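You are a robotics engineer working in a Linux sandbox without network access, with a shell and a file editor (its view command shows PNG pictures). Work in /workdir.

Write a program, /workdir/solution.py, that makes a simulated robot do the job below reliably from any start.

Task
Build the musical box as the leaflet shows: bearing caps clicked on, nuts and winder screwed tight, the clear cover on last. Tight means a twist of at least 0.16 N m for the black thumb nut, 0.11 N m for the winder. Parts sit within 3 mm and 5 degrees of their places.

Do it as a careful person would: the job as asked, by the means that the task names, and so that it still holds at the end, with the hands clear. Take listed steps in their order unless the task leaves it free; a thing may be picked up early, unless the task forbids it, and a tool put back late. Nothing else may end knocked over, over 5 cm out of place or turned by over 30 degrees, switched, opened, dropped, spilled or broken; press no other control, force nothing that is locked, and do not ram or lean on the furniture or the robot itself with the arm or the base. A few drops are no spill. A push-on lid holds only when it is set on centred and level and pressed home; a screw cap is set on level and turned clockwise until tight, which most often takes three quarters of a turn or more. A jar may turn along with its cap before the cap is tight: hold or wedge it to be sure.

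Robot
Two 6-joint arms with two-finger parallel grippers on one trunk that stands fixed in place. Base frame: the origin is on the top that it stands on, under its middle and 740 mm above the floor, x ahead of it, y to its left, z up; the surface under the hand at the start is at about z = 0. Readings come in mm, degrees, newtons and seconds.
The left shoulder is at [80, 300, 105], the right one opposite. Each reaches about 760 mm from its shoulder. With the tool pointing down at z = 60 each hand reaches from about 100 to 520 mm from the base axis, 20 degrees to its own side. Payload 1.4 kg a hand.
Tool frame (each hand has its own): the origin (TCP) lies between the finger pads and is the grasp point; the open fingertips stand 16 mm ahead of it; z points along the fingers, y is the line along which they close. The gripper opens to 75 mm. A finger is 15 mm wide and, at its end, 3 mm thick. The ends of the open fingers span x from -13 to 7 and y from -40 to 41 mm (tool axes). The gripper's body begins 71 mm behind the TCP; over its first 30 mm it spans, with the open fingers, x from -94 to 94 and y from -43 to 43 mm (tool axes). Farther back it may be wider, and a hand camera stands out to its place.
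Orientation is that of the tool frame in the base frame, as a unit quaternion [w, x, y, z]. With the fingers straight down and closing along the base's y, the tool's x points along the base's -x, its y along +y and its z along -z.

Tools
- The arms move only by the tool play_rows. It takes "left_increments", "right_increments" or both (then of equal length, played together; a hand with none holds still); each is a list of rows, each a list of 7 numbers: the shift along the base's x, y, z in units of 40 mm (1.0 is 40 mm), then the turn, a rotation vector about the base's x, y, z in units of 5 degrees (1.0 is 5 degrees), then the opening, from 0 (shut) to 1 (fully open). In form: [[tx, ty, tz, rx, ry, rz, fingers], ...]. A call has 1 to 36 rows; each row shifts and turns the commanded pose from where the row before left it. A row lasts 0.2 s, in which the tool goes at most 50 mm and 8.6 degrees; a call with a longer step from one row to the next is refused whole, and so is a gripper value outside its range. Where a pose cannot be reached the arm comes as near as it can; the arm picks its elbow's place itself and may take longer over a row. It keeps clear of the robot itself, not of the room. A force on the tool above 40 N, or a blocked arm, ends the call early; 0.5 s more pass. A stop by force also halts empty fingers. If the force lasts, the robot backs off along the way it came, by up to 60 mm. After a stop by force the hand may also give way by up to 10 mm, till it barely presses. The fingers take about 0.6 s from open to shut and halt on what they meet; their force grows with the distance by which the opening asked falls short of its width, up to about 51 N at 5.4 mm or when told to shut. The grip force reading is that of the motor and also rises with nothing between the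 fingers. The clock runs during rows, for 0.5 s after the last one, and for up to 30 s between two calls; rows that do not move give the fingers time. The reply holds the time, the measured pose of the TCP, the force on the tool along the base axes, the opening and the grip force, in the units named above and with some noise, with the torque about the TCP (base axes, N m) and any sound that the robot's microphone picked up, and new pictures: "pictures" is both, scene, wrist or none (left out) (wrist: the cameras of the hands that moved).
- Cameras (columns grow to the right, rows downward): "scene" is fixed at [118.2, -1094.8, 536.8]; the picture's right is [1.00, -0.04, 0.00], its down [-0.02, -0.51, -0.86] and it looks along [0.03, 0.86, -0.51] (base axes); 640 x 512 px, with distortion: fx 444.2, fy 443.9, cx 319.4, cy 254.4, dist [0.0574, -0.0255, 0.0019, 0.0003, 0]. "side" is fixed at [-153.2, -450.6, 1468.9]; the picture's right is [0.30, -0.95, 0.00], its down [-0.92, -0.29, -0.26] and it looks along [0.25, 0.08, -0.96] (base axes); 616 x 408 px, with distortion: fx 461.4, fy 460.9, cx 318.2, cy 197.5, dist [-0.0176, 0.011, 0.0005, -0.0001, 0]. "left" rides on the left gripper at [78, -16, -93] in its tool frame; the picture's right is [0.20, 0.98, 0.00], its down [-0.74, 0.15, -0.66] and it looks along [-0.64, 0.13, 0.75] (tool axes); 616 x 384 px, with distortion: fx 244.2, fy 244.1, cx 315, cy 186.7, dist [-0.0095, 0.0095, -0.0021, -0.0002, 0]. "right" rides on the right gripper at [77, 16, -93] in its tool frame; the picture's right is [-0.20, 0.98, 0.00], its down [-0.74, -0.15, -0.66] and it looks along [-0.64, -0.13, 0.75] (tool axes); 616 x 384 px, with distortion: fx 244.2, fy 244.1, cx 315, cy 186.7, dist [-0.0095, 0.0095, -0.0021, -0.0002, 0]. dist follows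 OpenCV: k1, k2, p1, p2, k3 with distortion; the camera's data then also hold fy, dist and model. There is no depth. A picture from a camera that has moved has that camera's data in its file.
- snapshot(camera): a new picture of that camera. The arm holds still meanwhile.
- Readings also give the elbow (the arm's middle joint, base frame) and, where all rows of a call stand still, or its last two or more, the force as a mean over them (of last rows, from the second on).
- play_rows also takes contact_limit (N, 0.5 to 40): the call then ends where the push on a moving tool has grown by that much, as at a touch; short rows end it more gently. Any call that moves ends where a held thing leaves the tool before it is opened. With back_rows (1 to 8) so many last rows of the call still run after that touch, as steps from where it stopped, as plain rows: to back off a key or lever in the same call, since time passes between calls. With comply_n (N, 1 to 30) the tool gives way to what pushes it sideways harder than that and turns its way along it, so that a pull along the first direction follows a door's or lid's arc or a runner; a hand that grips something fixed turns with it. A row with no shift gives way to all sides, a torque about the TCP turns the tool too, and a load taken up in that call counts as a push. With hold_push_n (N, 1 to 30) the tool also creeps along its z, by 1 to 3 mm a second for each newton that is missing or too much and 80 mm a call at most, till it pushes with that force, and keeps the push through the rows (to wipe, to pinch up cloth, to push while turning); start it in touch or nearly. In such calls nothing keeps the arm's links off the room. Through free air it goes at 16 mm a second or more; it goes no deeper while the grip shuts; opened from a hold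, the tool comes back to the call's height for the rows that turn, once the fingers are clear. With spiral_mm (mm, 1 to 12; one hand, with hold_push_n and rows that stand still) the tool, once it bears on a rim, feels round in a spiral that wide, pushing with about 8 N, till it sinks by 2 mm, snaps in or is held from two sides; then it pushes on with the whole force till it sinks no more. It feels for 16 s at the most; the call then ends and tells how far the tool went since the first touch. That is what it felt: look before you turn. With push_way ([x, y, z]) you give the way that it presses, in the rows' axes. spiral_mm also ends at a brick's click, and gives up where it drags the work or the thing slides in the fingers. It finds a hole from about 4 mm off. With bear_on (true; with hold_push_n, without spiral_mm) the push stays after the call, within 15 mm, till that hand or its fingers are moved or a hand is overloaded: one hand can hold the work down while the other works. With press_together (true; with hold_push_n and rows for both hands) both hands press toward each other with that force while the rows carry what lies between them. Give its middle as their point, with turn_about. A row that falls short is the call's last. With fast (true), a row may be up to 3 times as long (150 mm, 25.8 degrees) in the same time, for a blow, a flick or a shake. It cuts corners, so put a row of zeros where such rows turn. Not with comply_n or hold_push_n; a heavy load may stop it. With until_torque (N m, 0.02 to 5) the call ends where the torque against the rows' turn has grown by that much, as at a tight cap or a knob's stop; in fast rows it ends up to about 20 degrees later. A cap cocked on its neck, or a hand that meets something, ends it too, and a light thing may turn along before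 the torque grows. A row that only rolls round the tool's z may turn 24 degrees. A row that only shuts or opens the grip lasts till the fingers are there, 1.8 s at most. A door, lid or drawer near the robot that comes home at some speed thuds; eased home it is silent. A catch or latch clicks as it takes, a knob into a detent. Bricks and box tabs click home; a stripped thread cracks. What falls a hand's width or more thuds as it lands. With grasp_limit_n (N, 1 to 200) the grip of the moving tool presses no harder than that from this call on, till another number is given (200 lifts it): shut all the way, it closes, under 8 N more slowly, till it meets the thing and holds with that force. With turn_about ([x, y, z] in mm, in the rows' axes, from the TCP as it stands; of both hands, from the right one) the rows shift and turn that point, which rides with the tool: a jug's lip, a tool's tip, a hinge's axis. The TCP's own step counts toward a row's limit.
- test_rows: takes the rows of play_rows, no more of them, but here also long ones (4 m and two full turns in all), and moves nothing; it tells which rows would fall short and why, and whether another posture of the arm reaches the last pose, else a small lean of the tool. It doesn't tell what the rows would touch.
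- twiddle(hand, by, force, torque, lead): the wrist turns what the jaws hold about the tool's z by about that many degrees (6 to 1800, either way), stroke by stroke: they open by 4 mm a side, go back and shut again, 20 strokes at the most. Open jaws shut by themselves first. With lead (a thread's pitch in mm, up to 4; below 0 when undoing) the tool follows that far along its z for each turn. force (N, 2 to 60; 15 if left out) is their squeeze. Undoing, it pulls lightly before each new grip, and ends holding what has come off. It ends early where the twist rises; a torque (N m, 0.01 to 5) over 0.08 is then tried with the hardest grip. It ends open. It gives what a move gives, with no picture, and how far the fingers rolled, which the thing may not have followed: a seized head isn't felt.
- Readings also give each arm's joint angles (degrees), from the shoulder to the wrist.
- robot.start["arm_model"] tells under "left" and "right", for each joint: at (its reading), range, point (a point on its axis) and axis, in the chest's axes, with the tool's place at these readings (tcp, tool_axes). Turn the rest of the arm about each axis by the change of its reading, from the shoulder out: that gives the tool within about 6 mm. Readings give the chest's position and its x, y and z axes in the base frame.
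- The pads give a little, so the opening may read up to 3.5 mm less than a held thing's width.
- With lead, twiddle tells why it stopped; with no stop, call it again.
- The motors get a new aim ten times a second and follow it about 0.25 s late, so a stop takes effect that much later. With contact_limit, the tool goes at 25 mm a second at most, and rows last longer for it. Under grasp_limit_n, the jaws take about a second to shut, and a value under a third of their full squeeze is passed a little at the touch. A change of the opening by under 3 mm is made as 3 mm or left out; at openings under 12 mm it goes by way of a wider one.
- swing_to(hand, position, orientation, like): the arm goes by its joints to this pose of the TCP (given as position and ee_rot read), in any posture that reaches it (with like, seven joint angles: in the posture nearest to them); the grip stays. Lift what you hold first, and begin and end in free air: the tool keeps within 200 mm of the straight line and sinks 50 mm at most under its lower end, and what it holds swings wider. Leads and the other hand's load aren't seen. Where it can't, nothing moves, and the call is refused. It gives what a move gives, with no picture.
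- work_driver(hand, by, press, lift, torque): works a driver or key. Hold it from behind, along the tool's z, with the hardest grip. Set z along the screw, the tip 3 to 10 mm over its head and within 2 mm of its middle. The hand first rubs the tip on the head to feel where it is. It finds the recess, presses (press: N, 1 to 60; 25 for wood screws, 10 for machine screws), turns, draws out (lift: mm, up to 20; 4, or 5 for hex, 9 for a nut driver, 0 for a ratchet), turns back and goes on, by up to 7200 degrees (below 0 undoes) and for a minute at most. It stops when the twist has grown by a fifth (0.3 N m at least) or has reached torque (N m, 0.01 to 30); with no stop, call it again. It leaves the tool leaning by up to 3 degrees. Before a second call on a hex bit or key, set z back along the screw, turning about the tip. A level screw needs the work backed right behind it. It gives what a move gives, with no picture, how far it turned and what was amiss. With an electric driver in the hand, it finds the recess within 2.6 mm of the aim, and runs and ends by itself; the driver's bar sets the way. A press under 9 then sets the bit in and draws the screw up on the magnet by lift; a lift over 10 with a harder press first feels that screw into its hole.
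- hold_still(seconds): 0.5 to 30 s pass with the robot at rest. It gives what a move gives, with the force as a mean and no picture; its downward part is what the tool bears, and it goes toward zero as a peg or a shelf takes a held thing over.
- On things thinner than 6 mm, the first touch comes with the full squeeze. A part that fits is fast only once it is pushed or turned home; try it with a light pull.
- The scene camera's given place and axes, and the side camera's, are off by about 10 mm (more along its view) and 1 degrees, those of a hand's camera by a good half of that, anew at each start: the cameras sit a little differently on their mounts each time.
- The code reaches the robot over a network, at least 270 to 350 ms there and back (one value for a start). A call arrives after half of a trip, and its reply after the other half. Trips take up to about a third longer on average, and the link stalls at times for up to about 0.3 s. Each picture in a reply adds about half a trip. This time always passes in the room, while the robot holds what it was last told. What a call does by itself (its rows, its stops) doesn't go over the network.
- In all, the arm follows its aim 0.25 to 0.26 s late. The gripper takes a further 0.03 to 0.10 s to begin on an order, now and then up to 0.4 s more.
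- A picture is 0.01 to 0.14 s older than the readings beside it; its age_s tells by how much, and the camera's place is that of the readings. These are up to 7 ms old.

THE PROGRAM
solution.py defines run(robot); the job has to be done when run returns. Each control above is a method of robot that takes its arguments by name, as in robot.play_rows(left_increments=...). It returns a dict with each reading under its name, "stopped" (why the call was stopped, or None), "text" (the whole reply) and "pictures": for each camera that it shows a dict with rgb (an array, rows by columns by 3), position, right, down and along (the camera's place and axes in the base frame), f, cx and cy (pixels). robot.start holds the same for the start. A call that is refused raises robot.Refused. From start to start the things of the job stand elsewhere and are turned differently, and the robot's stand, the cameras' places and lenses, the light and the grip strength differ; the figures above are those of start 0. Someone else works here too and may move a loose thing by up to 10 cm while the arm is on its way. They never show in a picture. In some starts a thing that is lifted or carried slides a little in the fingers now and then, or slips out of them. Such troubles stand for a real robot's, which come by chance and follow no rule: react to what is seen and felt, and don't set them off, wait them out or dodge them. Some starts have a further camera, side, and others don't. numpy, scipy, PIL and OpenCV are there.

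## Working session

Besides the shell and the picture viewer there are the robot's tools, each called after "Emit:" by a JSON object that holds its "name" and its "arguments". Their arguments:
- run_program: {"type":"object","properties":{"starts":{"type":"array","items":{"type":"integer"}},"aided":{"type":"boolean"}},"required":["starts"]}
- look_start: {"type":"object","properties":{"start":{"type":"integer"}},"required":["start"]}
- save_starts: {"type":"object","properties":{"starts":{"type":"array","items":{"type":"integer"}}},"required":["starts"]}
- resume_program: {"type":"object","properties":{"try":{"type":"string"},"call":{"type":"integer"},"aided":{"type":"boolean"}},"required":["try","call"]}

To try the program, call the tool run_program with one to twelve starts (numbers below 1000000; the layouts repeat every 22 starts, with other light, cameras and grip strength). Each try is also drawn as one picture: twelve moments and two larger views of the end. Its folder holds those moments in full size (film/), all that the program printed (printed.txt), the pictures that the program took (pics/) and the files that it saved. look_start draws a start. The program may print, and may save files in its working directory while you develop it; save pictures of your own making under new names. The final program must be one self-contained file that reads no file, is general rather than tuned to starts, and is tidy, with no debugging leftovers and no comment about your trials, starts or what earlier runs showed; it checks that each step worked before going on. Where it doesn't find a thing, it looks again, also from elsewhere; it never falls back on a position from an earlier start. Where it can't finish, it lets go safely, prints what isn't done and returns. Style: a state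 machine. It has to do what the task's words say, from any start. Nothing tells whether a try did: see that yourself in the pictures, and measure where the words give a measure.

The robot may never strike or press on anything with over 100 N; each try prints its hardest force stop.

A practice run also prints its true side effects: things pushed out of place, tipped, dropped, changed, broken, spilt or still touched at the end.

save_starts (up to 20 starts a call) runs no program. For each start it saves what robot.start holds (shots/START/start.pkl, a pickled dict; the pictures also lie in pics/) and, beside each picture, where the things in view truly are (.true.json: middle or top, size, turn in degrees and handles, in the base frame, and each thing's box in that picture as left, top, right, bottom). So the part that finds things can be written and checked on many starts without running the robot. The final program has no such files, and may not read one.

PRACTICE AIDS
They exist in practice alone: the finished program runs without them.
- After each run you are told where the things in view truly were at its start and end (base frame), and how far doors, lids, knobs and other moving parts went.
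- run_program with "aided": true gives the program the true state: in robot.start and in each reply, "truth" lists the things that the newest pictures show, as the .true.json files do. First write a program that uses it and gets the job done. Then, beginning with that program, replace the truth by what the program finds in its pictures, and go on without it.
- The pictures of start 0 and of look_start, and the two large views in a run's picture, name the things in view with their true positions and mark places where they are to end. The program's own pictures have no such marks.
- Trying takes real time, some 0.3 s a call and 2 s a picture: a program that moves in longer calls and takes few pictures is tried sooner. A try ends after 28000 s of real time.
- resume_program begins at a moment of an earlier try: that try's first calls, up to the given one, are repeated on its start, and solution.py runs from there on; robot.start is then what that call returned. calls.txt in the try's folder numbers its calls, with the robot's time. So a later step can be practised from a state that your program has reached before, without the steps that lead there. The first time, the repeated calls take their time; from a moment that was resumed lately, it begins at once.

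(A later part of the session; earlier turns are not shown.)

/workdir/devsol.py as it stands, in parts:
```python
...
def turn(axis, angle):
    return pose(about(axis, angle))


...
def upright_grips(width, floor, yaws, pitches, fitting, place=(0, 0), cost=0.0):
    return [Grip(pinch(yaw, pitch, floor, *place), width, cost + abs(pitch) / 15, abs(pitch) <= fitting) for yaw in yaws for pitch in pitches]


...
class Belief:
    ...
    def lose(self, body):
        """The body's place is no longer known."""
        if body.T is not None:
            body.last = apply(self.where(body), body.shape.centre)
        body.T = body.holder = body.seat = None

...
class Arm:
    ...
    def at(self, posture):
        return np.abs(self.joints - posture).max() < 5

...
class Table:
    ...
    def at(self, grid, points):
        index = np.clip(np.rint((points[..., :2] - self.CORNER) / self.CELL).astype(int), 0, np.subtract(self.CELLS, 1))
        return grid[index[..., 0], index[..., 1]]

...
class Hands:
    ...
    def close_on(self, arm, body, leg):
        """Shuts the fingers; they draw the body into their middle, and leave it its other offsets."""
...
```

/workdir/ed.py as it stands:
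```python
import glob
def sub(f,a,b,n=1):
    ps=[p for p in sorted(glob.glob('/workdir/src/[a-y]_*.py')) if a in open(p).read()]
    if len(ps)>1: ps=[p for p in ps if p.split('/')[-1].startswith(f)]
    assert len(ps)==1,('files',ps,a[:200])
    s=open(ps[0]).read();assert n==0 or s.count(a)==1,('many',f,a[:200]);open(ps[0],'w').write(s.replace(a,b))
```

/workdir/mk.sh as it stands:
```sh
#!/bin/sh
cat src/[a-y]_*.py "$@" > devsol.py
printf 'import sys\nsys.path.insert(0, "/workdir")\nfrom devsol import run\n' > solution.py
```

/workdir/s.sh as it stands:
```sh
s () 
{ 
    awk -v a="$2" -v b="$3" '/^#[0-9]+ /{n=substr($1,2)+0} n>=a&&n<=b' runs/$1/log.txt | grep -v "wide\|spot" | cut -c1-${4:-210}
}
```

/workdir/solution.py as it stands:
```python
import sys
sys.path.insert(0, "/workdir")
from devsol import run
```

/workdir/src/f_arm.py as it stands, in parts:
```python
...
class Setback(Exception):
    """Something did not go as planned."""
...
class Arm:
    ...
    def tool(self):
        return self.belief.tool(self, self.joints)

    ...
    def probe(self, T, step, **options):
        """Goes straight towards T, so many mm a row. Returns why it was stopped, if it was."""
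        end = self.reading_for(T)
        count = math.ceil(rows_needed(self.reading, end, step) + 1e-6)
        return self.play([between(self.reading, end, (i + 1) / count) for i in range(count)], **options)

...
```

```bash
cd /workdir && . ./s.sh; s 028_start37 348 372 190 | grep -v "meas base\|==\ [LRN]" | head -60; echo; s 028_start38 376 400 190 | grep -v "meas base\|==\ [LRN]"
```

```text
#352 t655 l n29 [ -59.8 -316.7  -52.4   20.1  -16.4 -210.2] pictu=wrist -> p [179.8, -178.1, 58.1] F [0.2, -1.1, -0.3] M [0.03, 0.0, 0.02] gap 37.9 0.1  
    meas nut sup 0.78 share 0.68 surp 0.8 [0.68 1.   0.92] [ 1.98  0.46  0.94 -0.09 -0.15 -0.2 ]
    meas cylinder rest sup 0.70 share 0.97 surp 2.0 [0.97 0.99 0.68] [ 2.08  0.22  0.15 -0.11 -0.66  0.12]
#353 t657 l n3 [  2.6  -1.3 -17.7   0.3  -0.3  -0.1] pictu=wrist -> p [182.2, -179.6, 40.8] F [-1.2, 0.2, 0.1] M [-0.02, 0.01, 0.0] gap 37.9 0.2  
    meas nut sup 0.82 share 0.68 surp 2.9 [0.67 1.   0.9 ] [ 0.85  0.19  0.09 -0.06 -0.02  0.97]
#354 t659 l n8 [  0.2  -0.4 -25.4  -0.   -0.2   0.7] conta=5.0 pictu=wrist -> p [181.3, -179.5, 32.8] F [-0.5, 1.1, 0.7] M [0.0, 0.02, -0.06] gap 37.9 0.1 STOP row 4 (left hand): the force o
!! SETBACK the fingers met something on their way down @ feel_table < take < grasp
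#355 t661 l n5 [ 0.7  0.8 30.  -0.   0.  -0. ]  -> p [183.0, -179.0, 62.3] F [-0.6, 0.8, 0.5] M [-0.01, 0.0, 0.03] gap 37.9 0.0  
== SEARCH nut  [call 355, setbacks 1, cpu 141, rss 267]
#357 t666 l n16 [-10.9  65.   63.6 -30.9  31.4 105.7] pictu=wrist -> p [173.4, -114.1, 124.4] F [0.2, -0.6, 0.7] M [0.02, 0.01, 0.02] gap 37.9 0.0  
    meas cylinder rest sup 0.74 share 0.47 surp 1.2 [1. 1. 1.] [-1.87  0.42  0.45 -0.17  0.19 -0.15]
    meas winder sup 0.54 share 0.81 surp 0.6 [0.88 1.   1.  ] [ 1.42 -0.72  0.78  0.08 -1.34  0.37]
    meas wheel sup 0.69 share 0.70 surp 0.6 [0.87 1.   1.  ] [-0.57  0.9  -0.32  0.03  0.04  0.19]
#359 t669 l n8 [-45.7 -32.8   3.5   3.6  -2.4  50.3] pictu=wrist -> p [127.5, -146.7, 130.3] F [-0.6, 0.9, 0.2] M [0.0, 0.02, -0.01] gap 37.9 0.2  
    meas cylinder rest sup 0.70 share 0.97 surp 0.5 [1.   1.   0.99] [ 0.44 -0.2  -0.11 -0.12  0.02  0.37]
    meas winder sup 0.53 share 0.87 surp 0.3 [0.85 1.   1.  ] [ 0.88 -0.17 -0.24  0.04 -0.34  0.1 ]
    meas wheel sup 0.64 share 0.79 surp 0.3 [0.96 1.   1.  ] [-0.66 -0.2   0.15 -0.02  0.   -0.09]
#361 t673 l n8 [ 56.1 -42.3 -61.2  -3.4   1.7 -50.2] pictu=wrist -> p [183.4, -188.9, 69.3] F [0.6, -0.2, -0.5] M [0.01, 0.0, -0.01] gap 37.9 0.0  
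    meas cylinder rest sup 0.65 share 0.29 surp 1.3 [0.99 1.   0.99] [ 0.39  0.31  0.02  0.09  0.45 -0.25]
#363 t677 l n9 [ 4.1  1.6 -0.9  4.6 -1.8 59.9] pictu=wrist -> p [187.9, -188.1, 67.6] F [-1.0, -0.3, 0.1] M [-0.02, 0.01, 0.02] gap 37.9 0.0  
    meas cylinder rest sup 0.65 share 0.84 surp 1.4 [0.99 1.   0.97] [ 0.23 -0.44 -0.42 -0.3  -0.29  0.33]
#366 t683 l n16 [  -4.2    0.8    0.9   -8.4    9.2 -109.2] pictu=wrist -> p [183.6, -185.3, 67.6] F [0.4, -0.1, -0.3] M [-0.01, -0.02, -0.03] gap 37.9 0.0  
    meas cylinder rest sup 0.00 share 0.00 surp 0.0 [0. 0. 0.] [0. 0. 0. 0. 0. 0.]
    SEEK True 22 guesses 5 s
        0.44 True [ 183.73 -190.55    6.4 ] up [0. 0. 1.]
        0.44 True [ 183.6  -190.62    6.4 ] up [0. 0. 1.]
        0.16 False [ 183.55 -190.82    9.84] up [-0.   -0.01 -1.  ]
        0.16 False [ 183.29 -190.8     9.42] up [0.35 0.23 0.91]
== PLAN nut  [call 366, setbacks 1, cpu 149, rss 267]
   leg GRASP left 5 last part at [ 183.73 -190.55    0.  ] cpu 0.0
== GRASP nut  [call 366, setbacks 1, cpu 149, rss 267]
#369 t695 l n24 [  2.4   3.1  -7.8  53.7  38.8 157. ] pictu=wrist -> p [184.4, -183.1, 60.5] F [-0.1, -0.7, 0.8] M [-0.04, -0.01, -0.02] gap 37.9 0.1  
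    meas nut sup 0.78 share 0.68 surp 0.3 [0.62 1.   0.92] [ 0.04  0.    0.23 -0.02  0.07  0.83]
    meas cylinder rest sup 0.70 share 0.47 surp 0.3 [0.99 1.   1.  ] [ 0.71  0.11  0.03 -0.07  0.01 -0.35]
#370 t697 l n3 [  1.4   0.8 -16.3   0.1   0.3   1.3] pictu=wrist -> p [186.4, -182.1, 43.9] F [-0.3, -0.6, 0.4] M [0.05, 0.02, 0.01] gap 37.9 0.1  
    meas nut sup 0.81 share 0.68 surp 0.4 [0.6  1.   0.88] [-0.01  0.13  0.04 -0.01  0.09  0.56]
#371 t700 l n8 [ -1.1  -0.8 -24.6  -0.4  -0.1   0.6] conta=5.0 pictu=wrist -> p [184.8, -183.5, 27.4] F [-0.7, 1.2, 0.2] M [0.0, 0.0, -0.02] gap 37.9 0.1 STOP row 7 (left hand): the force on
    feel [ 198.91 -205.63    0.99] 0
    meas nut sup 0.77 share 0.68 surp 7.1 [0.6  1.   0.71] [-0.13  2.26 -0.33 -0.2   0.14  0.87]
  FOUND nut [ 181.06 -191.33   -0.02] yaw -0 merit 0.46
!! SETBACK it is not where it was @ watch < take < grasp
#372 t703 l n5 [ 0.4  0.7 30.  -0.   0.   0. ]  -> p [185.4, -182.2, 55.1] F [-0.5, 0.1, -0.2] M [0.01, 0.03, 0.0] gap 37.9 0.1  
== SEARCH nut  [call 372, setbacks 2, cpu 150, rss 267]

#377 t829 r n9 [-88.4 270.2  62.1   0.3  -2.   38. ] pictu=wrist -> p [241.2, 98.5, 113.0] F [-0.5, -2.5, -1.5] M [-0.03, -0.02, 0.01] gap 21.8 50.1  
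      off [-0.03  0.09 26.55] tilt 0.3
    meas nut sup 0.79 share 0.42 surp 0.5 [0.94 1.   0.  ] [ 0.01 -0.03 -0.1   0.07  0.75  0.01]
#378 t831 r n2 [ 0.6 -1.2 -1.9  0.3 -0.3 -0.2] conta=15.0 -> p [241.3, 97.7, 109.9] F [0.2, 1.0, 0.8] M [0.0, -0.03, -0.02] gap 21.8 50.5  
      off [-0.48  0.34 23.46] tilt 0.2
#379 t832 r n3 [ 0.4 -0.3 -7.8  0.2 -0.  -0.2] conta=8.0 pictu=wrist -> p [241.6, 97.8, 101.7] F [0.8, 0.8, 0.3] M [0.0, -0.02, -0.01] gap 21.8 49.9  
      off [-0.1   0.29 15.24] tilt 0.3
    meas nut sup 0.75 share 0.42 surp 0.2 [0.97 1.   0.  ] [-0.15  0.01  0.04  0.07  0.08  0.03]
#380 t834 r n2 [ 0.5 -0.2 -1.   0.3 -0.1 -0.1] conta=15.0 -> p [242.2, 97.5, 100.8] F [0.4, 0.5, 0.2] M [-0.02, 0.08, 0.03] gap 21.8 50.0  
      off [ 0.15 -0.09 13.84] tilt 0.1
#381 t836 r n6 [-0.2  0.2 -8.1  0.   0.1  0.2] conta=6.0 -> p [242.9, 97.9, 97.8] F [-0.8, -1.6, -0.4] M [0.01, -0.01, 0.01] gap 21.8 49.9 STOP row 5 (right hand): the force on the tool chan
      off [ 0.94  0.36 10.9 ] tilt 0.3
#382 t853 r n2 [0. 0. 0. 0. 0. 0.] hold_=6.0 spira=4 push_=[0, 0, -1] -> p [241.4, 99.7, 96.6] F [0.7, 0.9, 7.7] M [-0.05, 0.0, -0.01] gap 21.4 49.8  the right tool went since the first touc
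      off [-0.42  2.15  9.68] tilt 0.7
#383 t854 r n7 [ -0.1   0.2 -12.7   0.   -0.    0. ] conta=6.0 -> p [240.8, 99.8, 97.4] F [0.4, 1.9, 1.0] M [-0.03, -0.04, 0.05] gap 21.4 49.5 STOP row 2 (right hand): the force on the tool 
      off [-1.07  2.23 10.46] tilt 0.5
#384 t872 r n2 [0. 0. 0. 0. 0. 0.] hold_=6.0 spira=4 push_=[0, 0, -1] -> p [240.0, 100.3, 96.5] F [0.6, 0.7, 8.7] M [-0.02, -0.04, -0.01] gap 21.4 49.7  the right tool went since the first t
      off [-1.68  2.98  9.67] tilt 1.4
#385 t874 r n7 [ -0.1   0.2 -12.7   0.   -0.    0. ] conta=6.0 -> p [240.3, 100.2, 96.9] F [0.5, -0.7, 1.8] M [-0.02, 0.0, -0.01] gap 21.4 50.0 STOP row 4 (right hand): the force on the tool
      off [-1.22  3.09 10.19] tilt 2.1
#386 t891 r n2 [0. 0. 0. 0. 0. 0.] hold_=6.0 spira=6 push_=[0, 0, -1] -> p [247.3, 99.6, 96.7] F [0.2, 2.7, 5.6] M [0.02, 0.0, 0.03] gap 21.4 49.8  the right tool went since the first touch:
      off [ 5.79  3.2  10.35] tilt 4.1
#387 t892 r n7 [ -0.1   0.2 -13.3   0.   -0.    0. ] conta=6.0 -> p [247.1, 101.0, 97.2] F [-0.8, -1.4, 0.5] M [-0.01, -0.01, 0.05] gap 21.4 49.4 STOP row 3 (right hand): the force on the to
      off [ 5.64  4.92 10.96] tilt 5.0
#388 t908 r n2 [0. 0. 0. 0. 0. 0.] hold_=6.0 spira=8 push_=[0, 0, -1] -> p [255.8, 100.6, 86.2] F [-0.1, -0.3, 0.6] M [-0.02, 0.03, -0.03] gap 20.8 50.6 STOP row 2 (right hand): it sank and 
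!! SETBACK it does not go in @ insert < insert
#389 t910 r n5 [ 0.3 -0.4 30.  -0.   0.   0. ]  -> p [255.8, 99.7, 115.0] F [-0.8, -0.4, -0.8] M [-0.02, -0.01, -0.02] gap 20.8 50.3  
== PLAN nut  [call 389, setbacks 2, cpu 147, rss 278]
   leg INSERT right * last part at [247.74 105.07  91.4 ] cpu 0.0
== INSERT nut  [call 389, setbacks 2, cpu 147, rss 278]
#392 t912 r n4 [-13.7  -2.6  -2.5  -4.7  -0.5  14.8] pictu=wrist -> p [244.7, 97.3, 113.0] F [-0.9, -0.4, 0.2] M [0.01, -0.01, -0.03] gap 20.8 50.5  
      off [ 2.73  0.17 26.28] tilt 0.2
    meas nut sup 0.76 share 0.41 surp 3.0 [0.96 1.   0.  ] [-0.91 -0.01  0.14 -0.04  5.11 -0.09]
#393 t914 r n2 [-3.4 -1.1 -2.3  4.8 -1.   0.5] conta=15.0 -> p [241.0, 96.5, 110.1] F [-0.1, 0.0, 0.8] M [0.02, -0.02, -0.01] gap 20.8 49.8  
      off [-0.3   0.09 24.07] tilt 0.4
#394 t915 r n3 [ 0.2 -0.1 -8.4  0.4 -0.  -0. ] conta=8.0 pictu=wrist -> p [241.0, 95.4, 100.7] F [0.9, 0.9, 0.1] M [-0.02, 0.03, -0.03] gap 20.8 50.3  
      off [-0.24 -0.98 14.75] tilt 0.2
    meas nut sup 0.67 share 0.41 surp 0.8 [0.96 1.   0.  ] [-0.38 -0.01  0.13 -0.06  1.32 -0.07]
#395 t917 r n2 [ 0.7  0.8 -1.1  1.4 -0.5 -0.3] conta=15.0 -> p [240.7, 96.8, 99.3] F [0.9, 0.4, -0.2] M [-0.02, 0.01, -0.01] gap 20.8 49.8  
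      off [-0.97  0.59 13.39] tilt 0.1
#396 t918 r n2 [ 1.  -0.6  0.3 -0.1  0.  -0.3] conta=15.0 -> p [241.6, 97.4, 101.4] F [-0.8, -0.9, 0.0] M [0.0, 0.01, -0.02] gap 20.8 49.7  
      off [-0.05  1.22 15.5 ] tilt 0.2
#397 t920 r n2 [ 0.1 -1.2 -1.8 -0.1  0.1  0. ] conta=15.0 -> p [240.7, 94.8, 97.7] F [0.5, 1.5, 0.5] M [0.0, 0.01, -0.01] gap 20.8 49.8  
      off [-0.97 -1.52 11.81] tilt 0.2
#398 t921 r n5 [ 0.9  1.5 -6.1  0.2 -0.1  0.1] conta=6.0 -> p [241.8, 97.0, 93.7] F [0.0, 0.0, -0.4] M [-0.01, -0.01, 0.02] gap 20.8 50.5  
      off [0.25 0.66 7.81] tilt 0.0
#399 t923 r n6 [ -0.1   0.1 -10.8   0.   -0.    0. ] conta=6.0 -> p [241.3, 96.7, 90.6] F [0.4, -0.9, -0.8] M [-0.07, 0.15, 0.01] gap 20.8 49.8 STOP row 3 (right hand): the force on the tool
      off [-0.23  0.36  4.73] tilt 0.1
#400 t924 r n2 [0. 0. 0. 0. 0. 0.]  -> p [241.3, 96.8, 90.6] F [0.2, 0.1, -0.3] M [-0.01, -0.01, 0.03] gap 27.8 0.1  grep: warning: stray \ before white space
grep: warning: stray \ before white space
```

```bash
cd /workdir && for f in runs/0*/log.txt; do awk -v f=${f:5:11} '/^== /{st=$2" "$3} /spira=/{print f, st, $1, substr($0, index($0,"spira"),7), substr($0,index($0,"gap")+14,200)}' $f; done | sed 's/the right tool went since the first touch//; s/the left tool went since the first touch//' | cut -c1-250
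```

```text
015_start2/ INSERT barrel #34 spira=3 STOP row 2 (right hand): it sank and bears again, or is held from two sides; the com : [-0.1, 1.7, -30.6]
015_start5/ INSERT winder #100 spira=3 STOP row 2 (left hand): it sank and bears again, or is held from two sides; the comm : [1.0, -1.2, -6.4]
017_start23 INSERT comb #134 spira=3 STOP row 2 (left hand): it sank and bears again, or is held from two sides; the comm : [1.9, -0.8, -12.1]
017_start24 INSERT cylinder #38 spira=3 STOP row 2 (right hand): it sank and bears again, or is held from two sides; the com : [-1.1, -1.5, -16.1]
017_start24 INSERT comb #144 spira=3  : [-0.5, -0.2, -0.9]
017_start24 INSERT comb #146 spira=3  : [-0.2, -0.1, -0.5]
017_start24 INSERT comb #154 spira=3  : [-1.2, -0.5, 0.1]
017_start24 INSERT bar #189 spira=3  : [-0.6, 0.3, -0.4]
017_start24 INSERT bar #196 spira=3  : [-1.9, -0.1, 0.1]
017_start24 INSERT bar #198 spira=3  : [-1.5, -0.2, 0.0]
017_start24 INSERT barrel #358 spira=3 STOP row 2 (right hand): it sank and bears again, or is held from two sides; the com : [-0.6, 0.3, -21.8]
017_start24 INSERT winder #386 spira=3  : [-0.1, 0.0, -1.4]
017_start24 INSERT wheel #481 spira=3 STOP row 2 (right hand): it sank and bears again, or is held from two sides; the com : [-0.5, 2.1, -22.1]
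017_start25 INSERT cap #87 spira=3 STOP row 2 (left hand): it sank and bears again, or is held from two sides; the comm : [0.8, 10.9, -34.4]
017_start25 INSERT comb #220 spira=3  : [-0.1, 1.2, 0.5] | stops so far: 4, the hardest at 46 N
017_start25 INSERT comb #226 spira=3  : [0.0, -0.7, 0.3] | stops so far: 4, the hardest at 46 N
017_start25 INSERT bar #292 spira=3  : [0.1, -0.2, -0.4] | stops so far: 4, the hardest at 46 N
017_start25 INSERT bar #297 spira=3  : [-0.5, 1.1, -0.3] | stops so far: 4, the hardest at 46 N
017_start25 INSERT bar #305 spira=3  : [-1.1, 0.2, -0.4] | stops so far: 4, the hardest at 46 N
017_start25 INSERT bar #312 spira=3  : [-0.5, -0.1, -0.1] | stops so far: 4, the hardest at 46 N
017_start25 INSERT bar #320 spira=3  : [0.4, -1.3, 0.6] | stops so far: 4, the hardest at 46 N
017_start25 INSERT bar #327 spira=3  : [0.8, -0.6, -0.4] | stops so far: 4, the hardest at 46 N
017_start25 INSERT bar #332 spira=3  : [-0.4, -0.8, -0.2] | stops so far: 4, the hardest at 46 N
017_start25 INSERT bar #338 spira=3  : [0.9, 0.0, -0.9] | stops so far: 4, the hardest at 46 N
017_start25 INSERT bar #351 spira=3  : [0.4, 0.3, -0.1] | stops so far: 4, the hardest at 46 N
017_start27 INSERT cap #150 spira=3  : [-1.8, 0.9, -3.4]
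017_start27 INSERT cap #152 spira=3 STOP row 2 (right hand): it sank and bears again, or is held from two sides; the com : [1.7, -2.3, -12.2]
017_start30 INSERT cap #116 spira=3  : [-4.5, -0.5, -5.1]
017_start30 INSERT cap #118 spira=3  : [-0.1, -0.5, -0.3]
017_start30 INSERT cap #126 spira=3  : [-0.6, 0.4, -0.6]
018_start23 INSERT comb #155 spira=4 STOP row 2 (left hand): it sank and bears again, or is held from two sides; the comm : [1.6, 1.2, -12.0]
020_start46 INSERT wheel #54 spira=4 STOP row 2 (right hand): it sank and bears again, or is held from two sides; the com : [0.5, 1.8, -21.9]
020_start67 INSERT barrel #81 spira=4 STOP row 2 (left hand): it sank and bears again, or is held from two sides; the comm : [-0.1, -0.6, -21.5] | stops so far: 1
021_start32 INSERT barrel #262 spira=4 STOP row 2 (left hand): it sank and bears again, or is held from two sides; the comm : [0.1, -1.2, -21.9]
021_start34 INSERT comb #158 spira=4 STOP row 2 (left hand): it sank and bears again, or is held from two sides; the comm : [-1.9, -3.3, -13.1]
028_start33 INSERT comb #272 spira=4 STOP row 2 (right hand): it sank and bears again, or is held from two sides; the com : [0.8, 1.0, -13.1]
028_start33 INSERT nut #358 spira=4  : [-0.1, 0.5, 0.0]
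028_start33 INSERT nut #360 spira=4 STOP row 2 (right hand): it sank and bears again, or is held from two sides; the com : [-1.6, -0.1, -5.4]
028_start33 INSERT winder #499 spira=4 STOP row 2 (left hand): it sank and bears again, or is held from two sides; the comm : [-1.4, -2.3, -6.0]
028_start37 INSERT comb #263 spira=4 STOP row 2 (left hand): it sank and bears again, or is held from two sides; the comm : [0.5, -3.3, -12.3]
028_start37 INSERT nut #457 spira=4 STOP row 2 (right hand): it sank and bears again, or is held from two sides; the com : [-1.0, 2.0, -5.5]
028_start37 INSERT barrel #535 spira=4 STOP row 2 (left hand): it sank and bears again, or is held from two sides; the comm : [0.5, 0.9, -21.5]
028_start38 INSERT nut #382 spira=4  : [0.0, 0.5, 0.0]
028_start38 INSERT nut #384 spira=4  : [-0.1, 0.6, 0.0]
028_start38 INSERT nut #386 spira=6  : [4.8, 1.0, 0.1]
028_start38 INSERT nut #388 spira=8 STOP row 2 (right hand): it sank and bears again, or is held from two sides; the com : [9.6, -0.3, -10.9]
028_start38 INSERT barrel #451 spira=4 STOP row 2 (left hand): it sank and bears again, or is held from two sides; the comm : [3.0, -0.7, -30.4]
```

```bash
cd /workdir && PYTHONPATH=/workdir python - <<'E'
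from ed import sub
sub('j','((1.5, 4), (-1.5, 4), (3, 6), (-3, 8))','((1.5, 4), (-1.5, 4), (3, 5), (-3, 5))')
sub('j','''                raise Setback("the fingers met something on their way down")
            self.close_on(arm, body, leg)
        except Setback:
            self.belief.lose(body)''','''                raise Setback("the fingers met something on their way down")
            for _ in range(2):
                if arm.tool[2, 3] < at(-1.2)[2, 3]:
                    arm.probe(at(0), 5)
            self.close_on(arm, body, leg)
        except Setback:
            self.belief.lose(body)''')
sub('c','''[turn(1, 90)], upright_grips(17.4, 0.3, (90,), (0, 8, -8, 18), 8),
''','''[turn(1, 90)],
                upright_grips(17.4, -1, (90,), (0, 8, -8, 18), 8) + upright_grips(17.4, 0.3, (90,), (0, 8, -8, 18), 8, cost=1),
''')
sub('c','''58.3), 14.7, 3, catches''','''58.3), 14.7, 5, catches''')
E
./mk.sh devhook.py; cat mock2.py; sed -n 1,200p mock.py
```

```text
# kinematic mock: catches plain errors and checks the clearance along all ways
import sys,os,pickle,numpy as np
os.chdir('/workdir');sys.path.insert(0,'/workdir');os.environ['MODS']='abc'
exec(open('hz.py').read());_tp,_tb=true_parts,true_base
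from devsol import *
DEV['mock']=1
class Mock:
    Refused=RuntimeError
    def __init__(m,s):
        m.start=pickle.load(open(f'/workdir/shots/{s}/start.pkl','rb'));m.r=dict(m.start);m.T={};m.turned=0;m.worst={}
        for h in('left','right'):
            w,x,y,z=m.r[h+'_ee_rot'];m.T[h]=pose(Rotation.from_quat([x,y,z,w]).as_matrix(),m.r[h+'_position'])
    def test_rows(m,**k): m.tests=getattr(m,'tests',0)+1;return dict(text='fine')
    def play_rows(m,**k):
        r=m.r=dict(m.r);r['stopped']=None;r['pictures']={};r['text']='';job=DEV['job'];st=DEV['state']
        for h in('left','right'):
            arm=job.arms[h=='left'];rows=k.get(h+'_increments',());assert len(rows)<=36
            for row in rows:
                f=3 if k.get('fast') else 1
                assert np.linalg.norm(row[:3])<=1.25*f and np.linalg.norm(row[3:6])*5<=8.6*f and 0<=row[6]<=1,row
                T=pose(spin(np.array(row[3:6])*5)@m.T[h][:3,:3],m.T[h][:3,3]+np.array(row[:3])*40);r['t']+=.2
                if 'contact_limit' in k and row[2]<0:
                    b=Bulk(arm,T,arm.gap,arm.load);hit=b.height()<-.3
                    if st in('insert','press') and arm.load: hit=(T@arm.load.T)[2,3]<job.step.seat[2,3]+(5 if job.step.thread else -.5)
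                    if hit:
                        r['stopped']='force'
                        if k['contact_limit']>10: r['text']='heard: snap'
                        break
                if 'until_torque' in k:
                    if m.turned>900: r['stopped']='torque';break
                    m.turned+=abs(row[5])*5
                if st!='screw': m.turned=0
                m.T[h]=T;w=0
                if st in('grasp','set_down','insert','plan','recover'): w=arm.grasp.width if arm.load else job.leg.grip.width
                if st=='screw': w=KINDS[job.step.name].grips[0].width
                if st=='hand_over': w=arm.grasp.width if arm.load else job.leg.grip.width
                r[h+'_finger_gap']=max(w,row[6]*75) if row[6]==0 else row[6]*75
                r[h+'_position']=T[:3,3].round(2).tolist();r[h+'_ee_rot']=np.roll(Rotation.from_matrix(T[:3,:3]).as_quat(),1)
                q=joints_for(T,arm.side);assert leeway(q)>-.5,(st,q)
                if len(rows)>4 and not k.keys()&{'contact_limit','until_torque','fast'} and job.belief.base.T is not None:
                    o=job.room.other(arm);c=Bulk(arm,T,arm.gap,arm.load).clearance(job.room.obstacles(),job.room.bulk(o,o.joints))
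                    if c<2: m.worst[DEV['calls']+1]=min(m.worst.get(DEV['calls']+1,9),round(c))
        r['t']+=.9;return r
_way=Room.way
def way(self,arm,goal):
    try: return _way(self,arm,goal)
    except Setback:
        o=self.other(arm)
        for q in(arm.joints,goal):
            b=self.bulk(arm,q);print('  q',q,'h %.0f'%b.height(),'self %.0f'%b.clearance([]),'other %.0f'%b.clearance([],self.bulk(o,o.joints)),[(i,round(c)) for i,x in enumerate(self.obstacles()) for c in[b.from_shape(*x,25)] if c<20])
        raise
Room.way=way
def survey(job):
    B=job.belief;Z6=np.zeros((6,6));DEV['job']=job;DEV['state']='survey';B.put(B.base,_tb(s),Z6);B.put(job.leaflet,B.base.T@shift(248,-200),Z6);job.leaflet.shape=LEAFLET_WALL;job.room.fixtures.append((NEIGHBOURS,B.base.T.copy()))
    tp=_tp(s)
    for k,T in tp: B.put(next(b for b in job.parts if b.name==k and b.T is None),T,Z6)
    d=dict(tp);B.put(job.comb_rest,d['comb']@shift(20,0,-14),Z6)
    if d['cylinder'][2,3]>19.5: B.put(job.cylinder_rest,flat(*d['cylinder'][:2,3],0,bearing(d['cylinder'][:,0])),Z6)
    TB=job.eyes.table;p=TB.points;TB.bare.flat[(p[:,0]>-30)&(p[:,0]<500)&(p[:,1]>B.base.T[1,3]-490)&(p[:,1]<150)]=1
    for sh,T in job.room.obstacles(): TB.bare.flat[sh.distance(apply(inv(T),p+4*Z))<8]=0
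    for a in job.arms[::-1]: job.sweep(a)
    return State.CALIBRATE
Job.survey=survey;Eyes.look=lambda *a:None
for n in('see_base','see_load','see_lying','see_around','watch','find'): setattr(Eyes,n,lambda *a:True)
Eyes.inspect=lambda e,p,b,v:DEV['job'].step.seat
Belief.feel=lambda *a:None

# odd lies: mock2.py seed names...
seed=int(sys.argv[1]);rnd=np.random.default_rng(seed);_survey=Job.survey;_tp0=_tp
import builtins
def survey2(job):
    _survey(job);B=job.belief
    for st in STEPS[:idx]:
        b=next(b for b in job.parts if b.name==st.name and b.seat is None);B.seat(b,st.seat);B.merge(b)
    job.steps=[STEPS[idx]];b=next(b for b in job.parts if b.name==name and b.seat is None)
    ob=job.room.obstacles(b)
    while True:
        T=flat(rnd.uniform(80,400),rnd.uniform(B.base.T[1,3]-420,B.base.T[1,3]+100),0,rnd.uniform(0,360))@lie
        if min(separation(b.shape,T,*o) for o in ob)>1 and job.room.distance(apply(T,b.shape.probes)+.01*Z,b).min()>-.1 and not job.room.ground(apply(T,b.shape.probes)+150*Z,b).any(): break
    B.put(b,T,np.zeros((6,6)));job.calibrated=True;DEV['T']=T;DEV['near']=min(separation(b.shape,T,*o) for o in ob)
    for o in job.parts:
        if o is not b and o.name==name and o.seat is None: B.lose(o)
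    return State.NEXT_STEP
Job.survey=survey2
def nosearch(job): job.progress.setbacks=99;raise Setback('lost')
Job.search=nosearch
for name in sys.argv[2:]:
  idx=[st.name for st in STEPS].index(name)
  for li,lie in enumerate(KINDS[name].lies):
    s=int(rnd.choice([0,1,2,10,14,13]));os.chdir('/workdir');tp_=_tp0(s);_tp=lambda s,v=tp_:v
    d=f'/tmp/mock2_{name}{li}_start{s}';os.makedirs(d,exist_ok=True);os.chdir(d);os.system('rm -rf log.txt fit rec');DEV['calls']=0
    t=time.time();m=Mock(s);out=[];pr=builtins.print;builtins.print=lambda *a,**k:pr(*a,**k) if 'file' in k else out.append(' '.join(map(str,a)))
    run(m);builtins.print=pr
    legs=[l.split()[1][:4]+l.split()[2][0]+l.split()[3] for l in open('log.txt') if l.startswith('   leg')]
    print(name,li,'s',s,DEV['T'][:2,3].round(),'near %.0f'%DEV['near'],' '.join(legs),'cpu %.0f'%(time.time()-t),m.worst or '',[o[:90] for o in out[:3]+out[3:][-1:] if 'built' not in o],flush=True)
# kinematic mock: catches plain errors and checks the clearance along all ways
import sys,os,pickle,numpy as np
os.chdir('/workdir');sys.path.insert(0,'/workdir');os.environ['MODS']='abc'
exec(open('hz.py').read());_tp,_tb=true_parts,true_base
from devsol import *
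DEV['mock']=1
class Mock:
    Refused=RuntimeError
    def __init__(m,s):
        m.start=pickle.load(open(f'/workdir/shots/{s}/start.pkl','rb'));m.r=dict(m.start);m.T={};m.turned=0;m.worst={}
        for h in('left','right'):
            w,x,y,z=m.r[h+'_ee_rot'];m.T[h]=pose(Rotation.from_quat([x,y,z,w]).as_matrix(),m.r[h+'_position'])
    def test_rows(m,**k): m.tests=getattr(m,'tests',0)+1;return dict(text='fine')
    def play_rows(m,**k):
        r=m.r=dict(m.r);r['stopped']=None;r['pictures']={};r['text']='';job=DEV['job'];st=DEV['state']
        for h in('left','right'):
            arm=job.arms[h=='left'];rows=k.get(h+'_increments',());assert len(rows)<=36
            for row in rows:
                f=3 if k.get('fast') else 1
                assert np.linalg.norm(row[:3])<=1.25*f and np.linalg.norm(row[3:6])*5<=8.6*f and 0<=row[6]<=1,row
                T=pose(spin(np.array(row[3:6])*5)@m.T[h][:3,:3],m.T[h][:3,3]+np.array(row[:3])*40);r['t']+=.2
                if 'contact_limit' in k and row[2]<0:
                    b=Bulk(arm,T,arm.gap,arm.load);hit=b.height()<-.3
                    if st in('insert','press') and arm.load: hit=(T@arm.load.T)[2,3]<job.step.seat[2,3]+(5 if job.step.thread else -.5)
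                    if hit:
                        r['stopped']='force'
                        if k['contact_limit']>10: r['text']='heard: snap'
                        break
                if 'until_torque' in k:
                    if m.turned>900: r['stopped']='torque';break
                    m.turned+=abs(row[5])*5
                if st!='screw': m.turned=0
                m.T[h]=T;w=0
                if st in('grasp','set_down','insert','plan','recover'): w=arm.grasp.width if arm.load else job.leg.grip.width
                if st=='screw': w=KINDS[job.step.name].grips[0].width
                if st=='hand_over': w=arm.grasp.width if arm.load else job.leg.grip.width
                r[h+'_finger_gap']=max(w,row[6]*75) if row[6]==0 else row[6]*75
                r[h+'_position']=T[:3,3].round(2).tolist();r[h+'_ee_rot']=np.roll(Rotation.from_matrix(T[:3,:3]).as_quat(),1)
                q=joints_for(T,arm.side);assert leeway(q)>-.5,(st,q)
                if len(rows)>4 and not k.keys()&{'contact_limit','until_torque','fast'} and job.belief.base.T is not None:
                    o=job.room.other(arm);c=Bulk(arm,T,arm.gap,arm.load).clearance(job.room.obstacles(),job.room.bulk(o,o.joints))
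                    if c<2: m.worst[DEV['calls']+1]=min(m.worst.get(DEV['calls']+1,9),round(c))
        r['t']+=.9;return r
_way=Room.way
def way(self,arm,goal):
    try: return _way(self,arm,goal)
    except Setback:
        o=self.other(arm)
        for q in(arm.joints,goal):
            b=self.bulk(arm,q);print('  q',q,'h %.0f'%b.height(),'self %.0f'%b.clearance([]),'other %.0f'%b.clearance([],self.bulk(o,o.joints)),[(i,round(c)) for i,x in enumerate(self.obstacles()) for c in[b.from_shape(*x,25)] if c<20])
        raise
Room.way=way
def survey(job):
    B=job.belief;Z6=np.zeros((6,6));DEV['job']=job;DEV['state']='survey';B.put(B.base,_tb(s),Z6);B.put(job.leaflet,B.base.T@shift(248,-200),Z6);job.leaflet.shape=LEAFLET_WALL;job.room.fixtures.append((NEIGHBOURS,B.base.T.copy()))
    tp=_tp(s)
    for k,T in tp: B.put(next(b for b in job.parts if b.name==k and b.T is None),T,Z6)
    d=dict(tp);B.put(job.comb_rest,d['comb']@shift(20,0,-14),Z6)
    if d['cylinder'][2,3]>19.5: B.put(job.cylinder_rest,flat(*d['cylinder'][:2,3],0,bearing(d['cylinder'][:,0])),Z6)
    TB=job.eyes.table;p=TB.points;TB.bare.flat[(p[:,0]>-30)&(p[:,0]<500)&(p[:,1]>B.base.T[1,3]-490)&(p[:,1]<150)]=1
    for sh,T in job.room.obstacles(): TB.bare.flat[sh.distance(apply(inv(T),p+4*Z))<8]=0
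    for a in job.arms[::-1]: job.sweep(a)
    return State.CALIBRATE
Job.survey=survey;Eyes.look=lambda *a:None
for n in('see_base','see_load','see_lying','see_around','watch','find'): setattr(Eyes,n,lambda *a:True)
Eyes.inspect=lambda e,p,b,v:DEV['job'].step.seat
Belief.feel=lambda *a:None
import hashlib
for s in map(int,sys.argv[1:]):
    _T=true_parts;os.chdir('/workdir');tp_=_tp(s);_tp0=_tp;_tp=lambda s,v=tp_:v
    os.makedirs(f'/tmp/mock_start{s}',exist_ok=True);os.chdir(f'/tmp/mock_start{s}');os.system('rm -rf log.txt fit rec');DEV['calls']=0
    t=time.time();m=Mock(s);run(m);print(s,'calls',DEV['calls'],'t %.0f'%DEV['last']['t'],'cpu %.0f'%(time.time()-t),'tight',m.worst,'tests',getattr(m,'tests',0),flush=True);_tp=_tp0
```

```bash
cd /workdir && sed -i 's/b).min()>-.1 and/b).min()>-1.5 and/' mock2.py && export OMP_NUM_THREADS=1 OPENBLAS_NUM_THREADS=1 && (timeout 550 python -u mock2.py 1 cylinder cylinder comb comb cover > /tmp/m2a.txt 2>&1 & timeout 550 python -u mock2.py 2 bar bar barrel barrel > /tmp/m2b.txt 2>&1; wait); cut -c1-260 /tmp/m2a.txt /tmp/m2b.txt
```

```text
cylinder 0 s 2 [164.  10.] near 12 GRASl4 INSEl* cpu 3  []
cylinder 0 s 10 [117.  -6.] near 3 GRASr4 SET_r* GRASl4 INSEl* cpu 6  []
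comb 0 s 2 [ 374. -359.] near 15 GRASr1 INSEr* cpu 4 {49: -3} []
comb 1 s 10 [ 321. -253.] near 6 GRASr* HANDl4 INSEl* cpu 5 {61: -3} []
comb 0 s 0 [ 301. -487.] near 8 GRASr0 INSEr* cpu 3 {47: -3} []
comb 1 s 14 [ 303. -413.] near 11 GRASr* HANDl0 SET_l* GRASr0 INSEr* cpu 12 {81: -3} []
cover 0 s 0 [ 240. -540.] near 29 GRASr6 INSEr* cpu 6  []
bar 0 s 13 [  98. -137.] near 30 GRASl5 INSEl* cpu 3 {43: -2, 50: -2} []
bar 1 s 1 [376. -35.] near 15 GRASr* HANDl1 INSEl* cpu 5 {52: -2, 60: -2} []
bar 0 s 14 [ 273. -421.] near 30 GRASr4 INSEr* cpu 4 {41: -2, 48: -2} []
bar 1 s 0 [ 153. -222.] near 26 GRASr* HANDl0 SET_l* GRASr4 INSEr* cpu 12 {112: -2, 119: -2} []
barrel 0 s 0 [175. -98.] near 4 GRASr0 INSEr* cpu 7 {43: -9} []
barrel 1 s 0 [  84. -426.] near 21 GRASr* HANDl0 INSEl* cpu 11 {67: -3, 91: -9} []
barrel 2 s 10 [ 223. -164.] near 30 GRASr* HANDl0 INSEl* cpu 5 {54: -9} []
barrel 0 s 14 [ 205. -290.] near 30 GRASr0 INSEr* cpu 4 {41: -9} []
barrel 1 s 10 [ 127. -221.] near 9 GRASr* HANDl0 INSEl* cpu 16 {70: -3, 92: -9} []
barrel 2 s 0 [ 177. -261.] near 2 GRASr* HANDl0 INSEl* cpu 14 {55: -9} []
```

```bash
cd /workdir && cat src/[a-y]_*.py > solution.py && head -20 solution.py
```

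```text
import contextlib
import enum
import itertools
import math
import re

import cv2
import numpy as np
from scipy.spatial import ConvexHull
from scipy.spatial.transform import Rotation

# ---------------------------------------------------------------- geometry (mm, degrees)

X, Y, Z = np.eye(3)
DOWN = np.diag([-1.0, 1.0, -1.0])


def spin(vector):
    return Rotation.from_rotvec(np.asarray(vector, float), degrees=True).as_matrix()
```

Emit:
{"name": "run_program", "arguments": {"starts": [36]}}

```text
start 36: the program ran to its end; ended at 970 s after 447 calls; force stops 0; side effects: none; picture: runs/029_start36/film.png
truly, at the start (base frame, mm): pinned cylinder middle [91.0, -474.0, 15.0], turned -107.0 degrees; steel comb middle [374.0, -316.0, 17.0], turned -97.0 degrees; copper clamp bar middle [435.0, -323.0, 16.0], turned -97.0 degrees; spring barrel middle [300.0, -241.0, 11.0], turned -2.0 degrees; governor wheel middle [426.0, -426.0, 9.0], turned -72.0 degrees; air brake middle [340.0, -458.0, 12.0], turned -27.0 degrees; clear cover middle [437.0, -89.0, 50.0], turned -90.0 degrees; bearing cap middle [485.0, -243.0, 5.0], turned 57.0 degrees; bearing cap middle [273.0, -508.0, 5.0], turned 24.0 degrees; black thumb nut middle [482.0, -297.0, 7.0], turned -128.0 degrees; black thumb nut middle [148.0, -215.0, 7.0], turned 19.0 degrees; winder middle [179.0, -450.0, 6.0], turned 27.0 degrees; key block middle [412.0, 238.0, 29.0], turned -90.0 degrees; comb rest middle [394.0, -318.0, 7.0], turned -97.0 degrees; black piano key middle [358.0, 385.0, 15.0], turned -180.0 degrees; black piano key middle [316.0, 385.0, 15.0], turned -180.0 degrees
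truly, at the end (base frame, mm): pinned cylinder middle [297.0, -63.0, 58.0], turned -90.0 degrees; steel comb middle [253.0, -65.0, 56.0], turned -90.0 degrees; copper clamp bar middle [238.0, -64.0, 61.0], turned 90.0 degrees; spring barrel middle [300.0, -241.0, 11.0], turned -2.0 degrees; governor wheel middle [426.0, -426.0, 9.0], turned -72.0 degrees; air brake middle [340.0, -458.0, 12.0], turned -27.0 degrees; clear cover middle [437.0, -89.0, 50.0], turned -90.0 degrees; bearing cap middle [297.0, -128.0, 64.0], turned -90.0 degrees; bearing cap middle [297.0, 1.0, 64.0], turned -89.0 degrees; black thumb nut middle [482.0, -297.0, 7.0], turned -128.0 degrees; black thumb nut middle [133.0, -281.0, 7.0], turned 18.0 degrees; winder middle [179.0, -450.0, 6.0], turned 27.0 degrees; black piano key middle [190.0, 385.0, 15.0], turned -180.0 degrees; black piano key middle [232.0, 385.0, 15.0], turned -180.0 degrees; black piano key middle [274.0, 385.0, 15.0], turned -180.0 degrees; cylinder rest middle [220.0, -300.0, 7.0], turned -90.0 degrees
Not done: nut, nut, barrel, winder, brake, wheel, cover. Stopped at the nut: no hand can pick it up.
```

```bash
cd /workdir && ./mk.sh devhook.py && cat dev.json
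```

```text
{}
```

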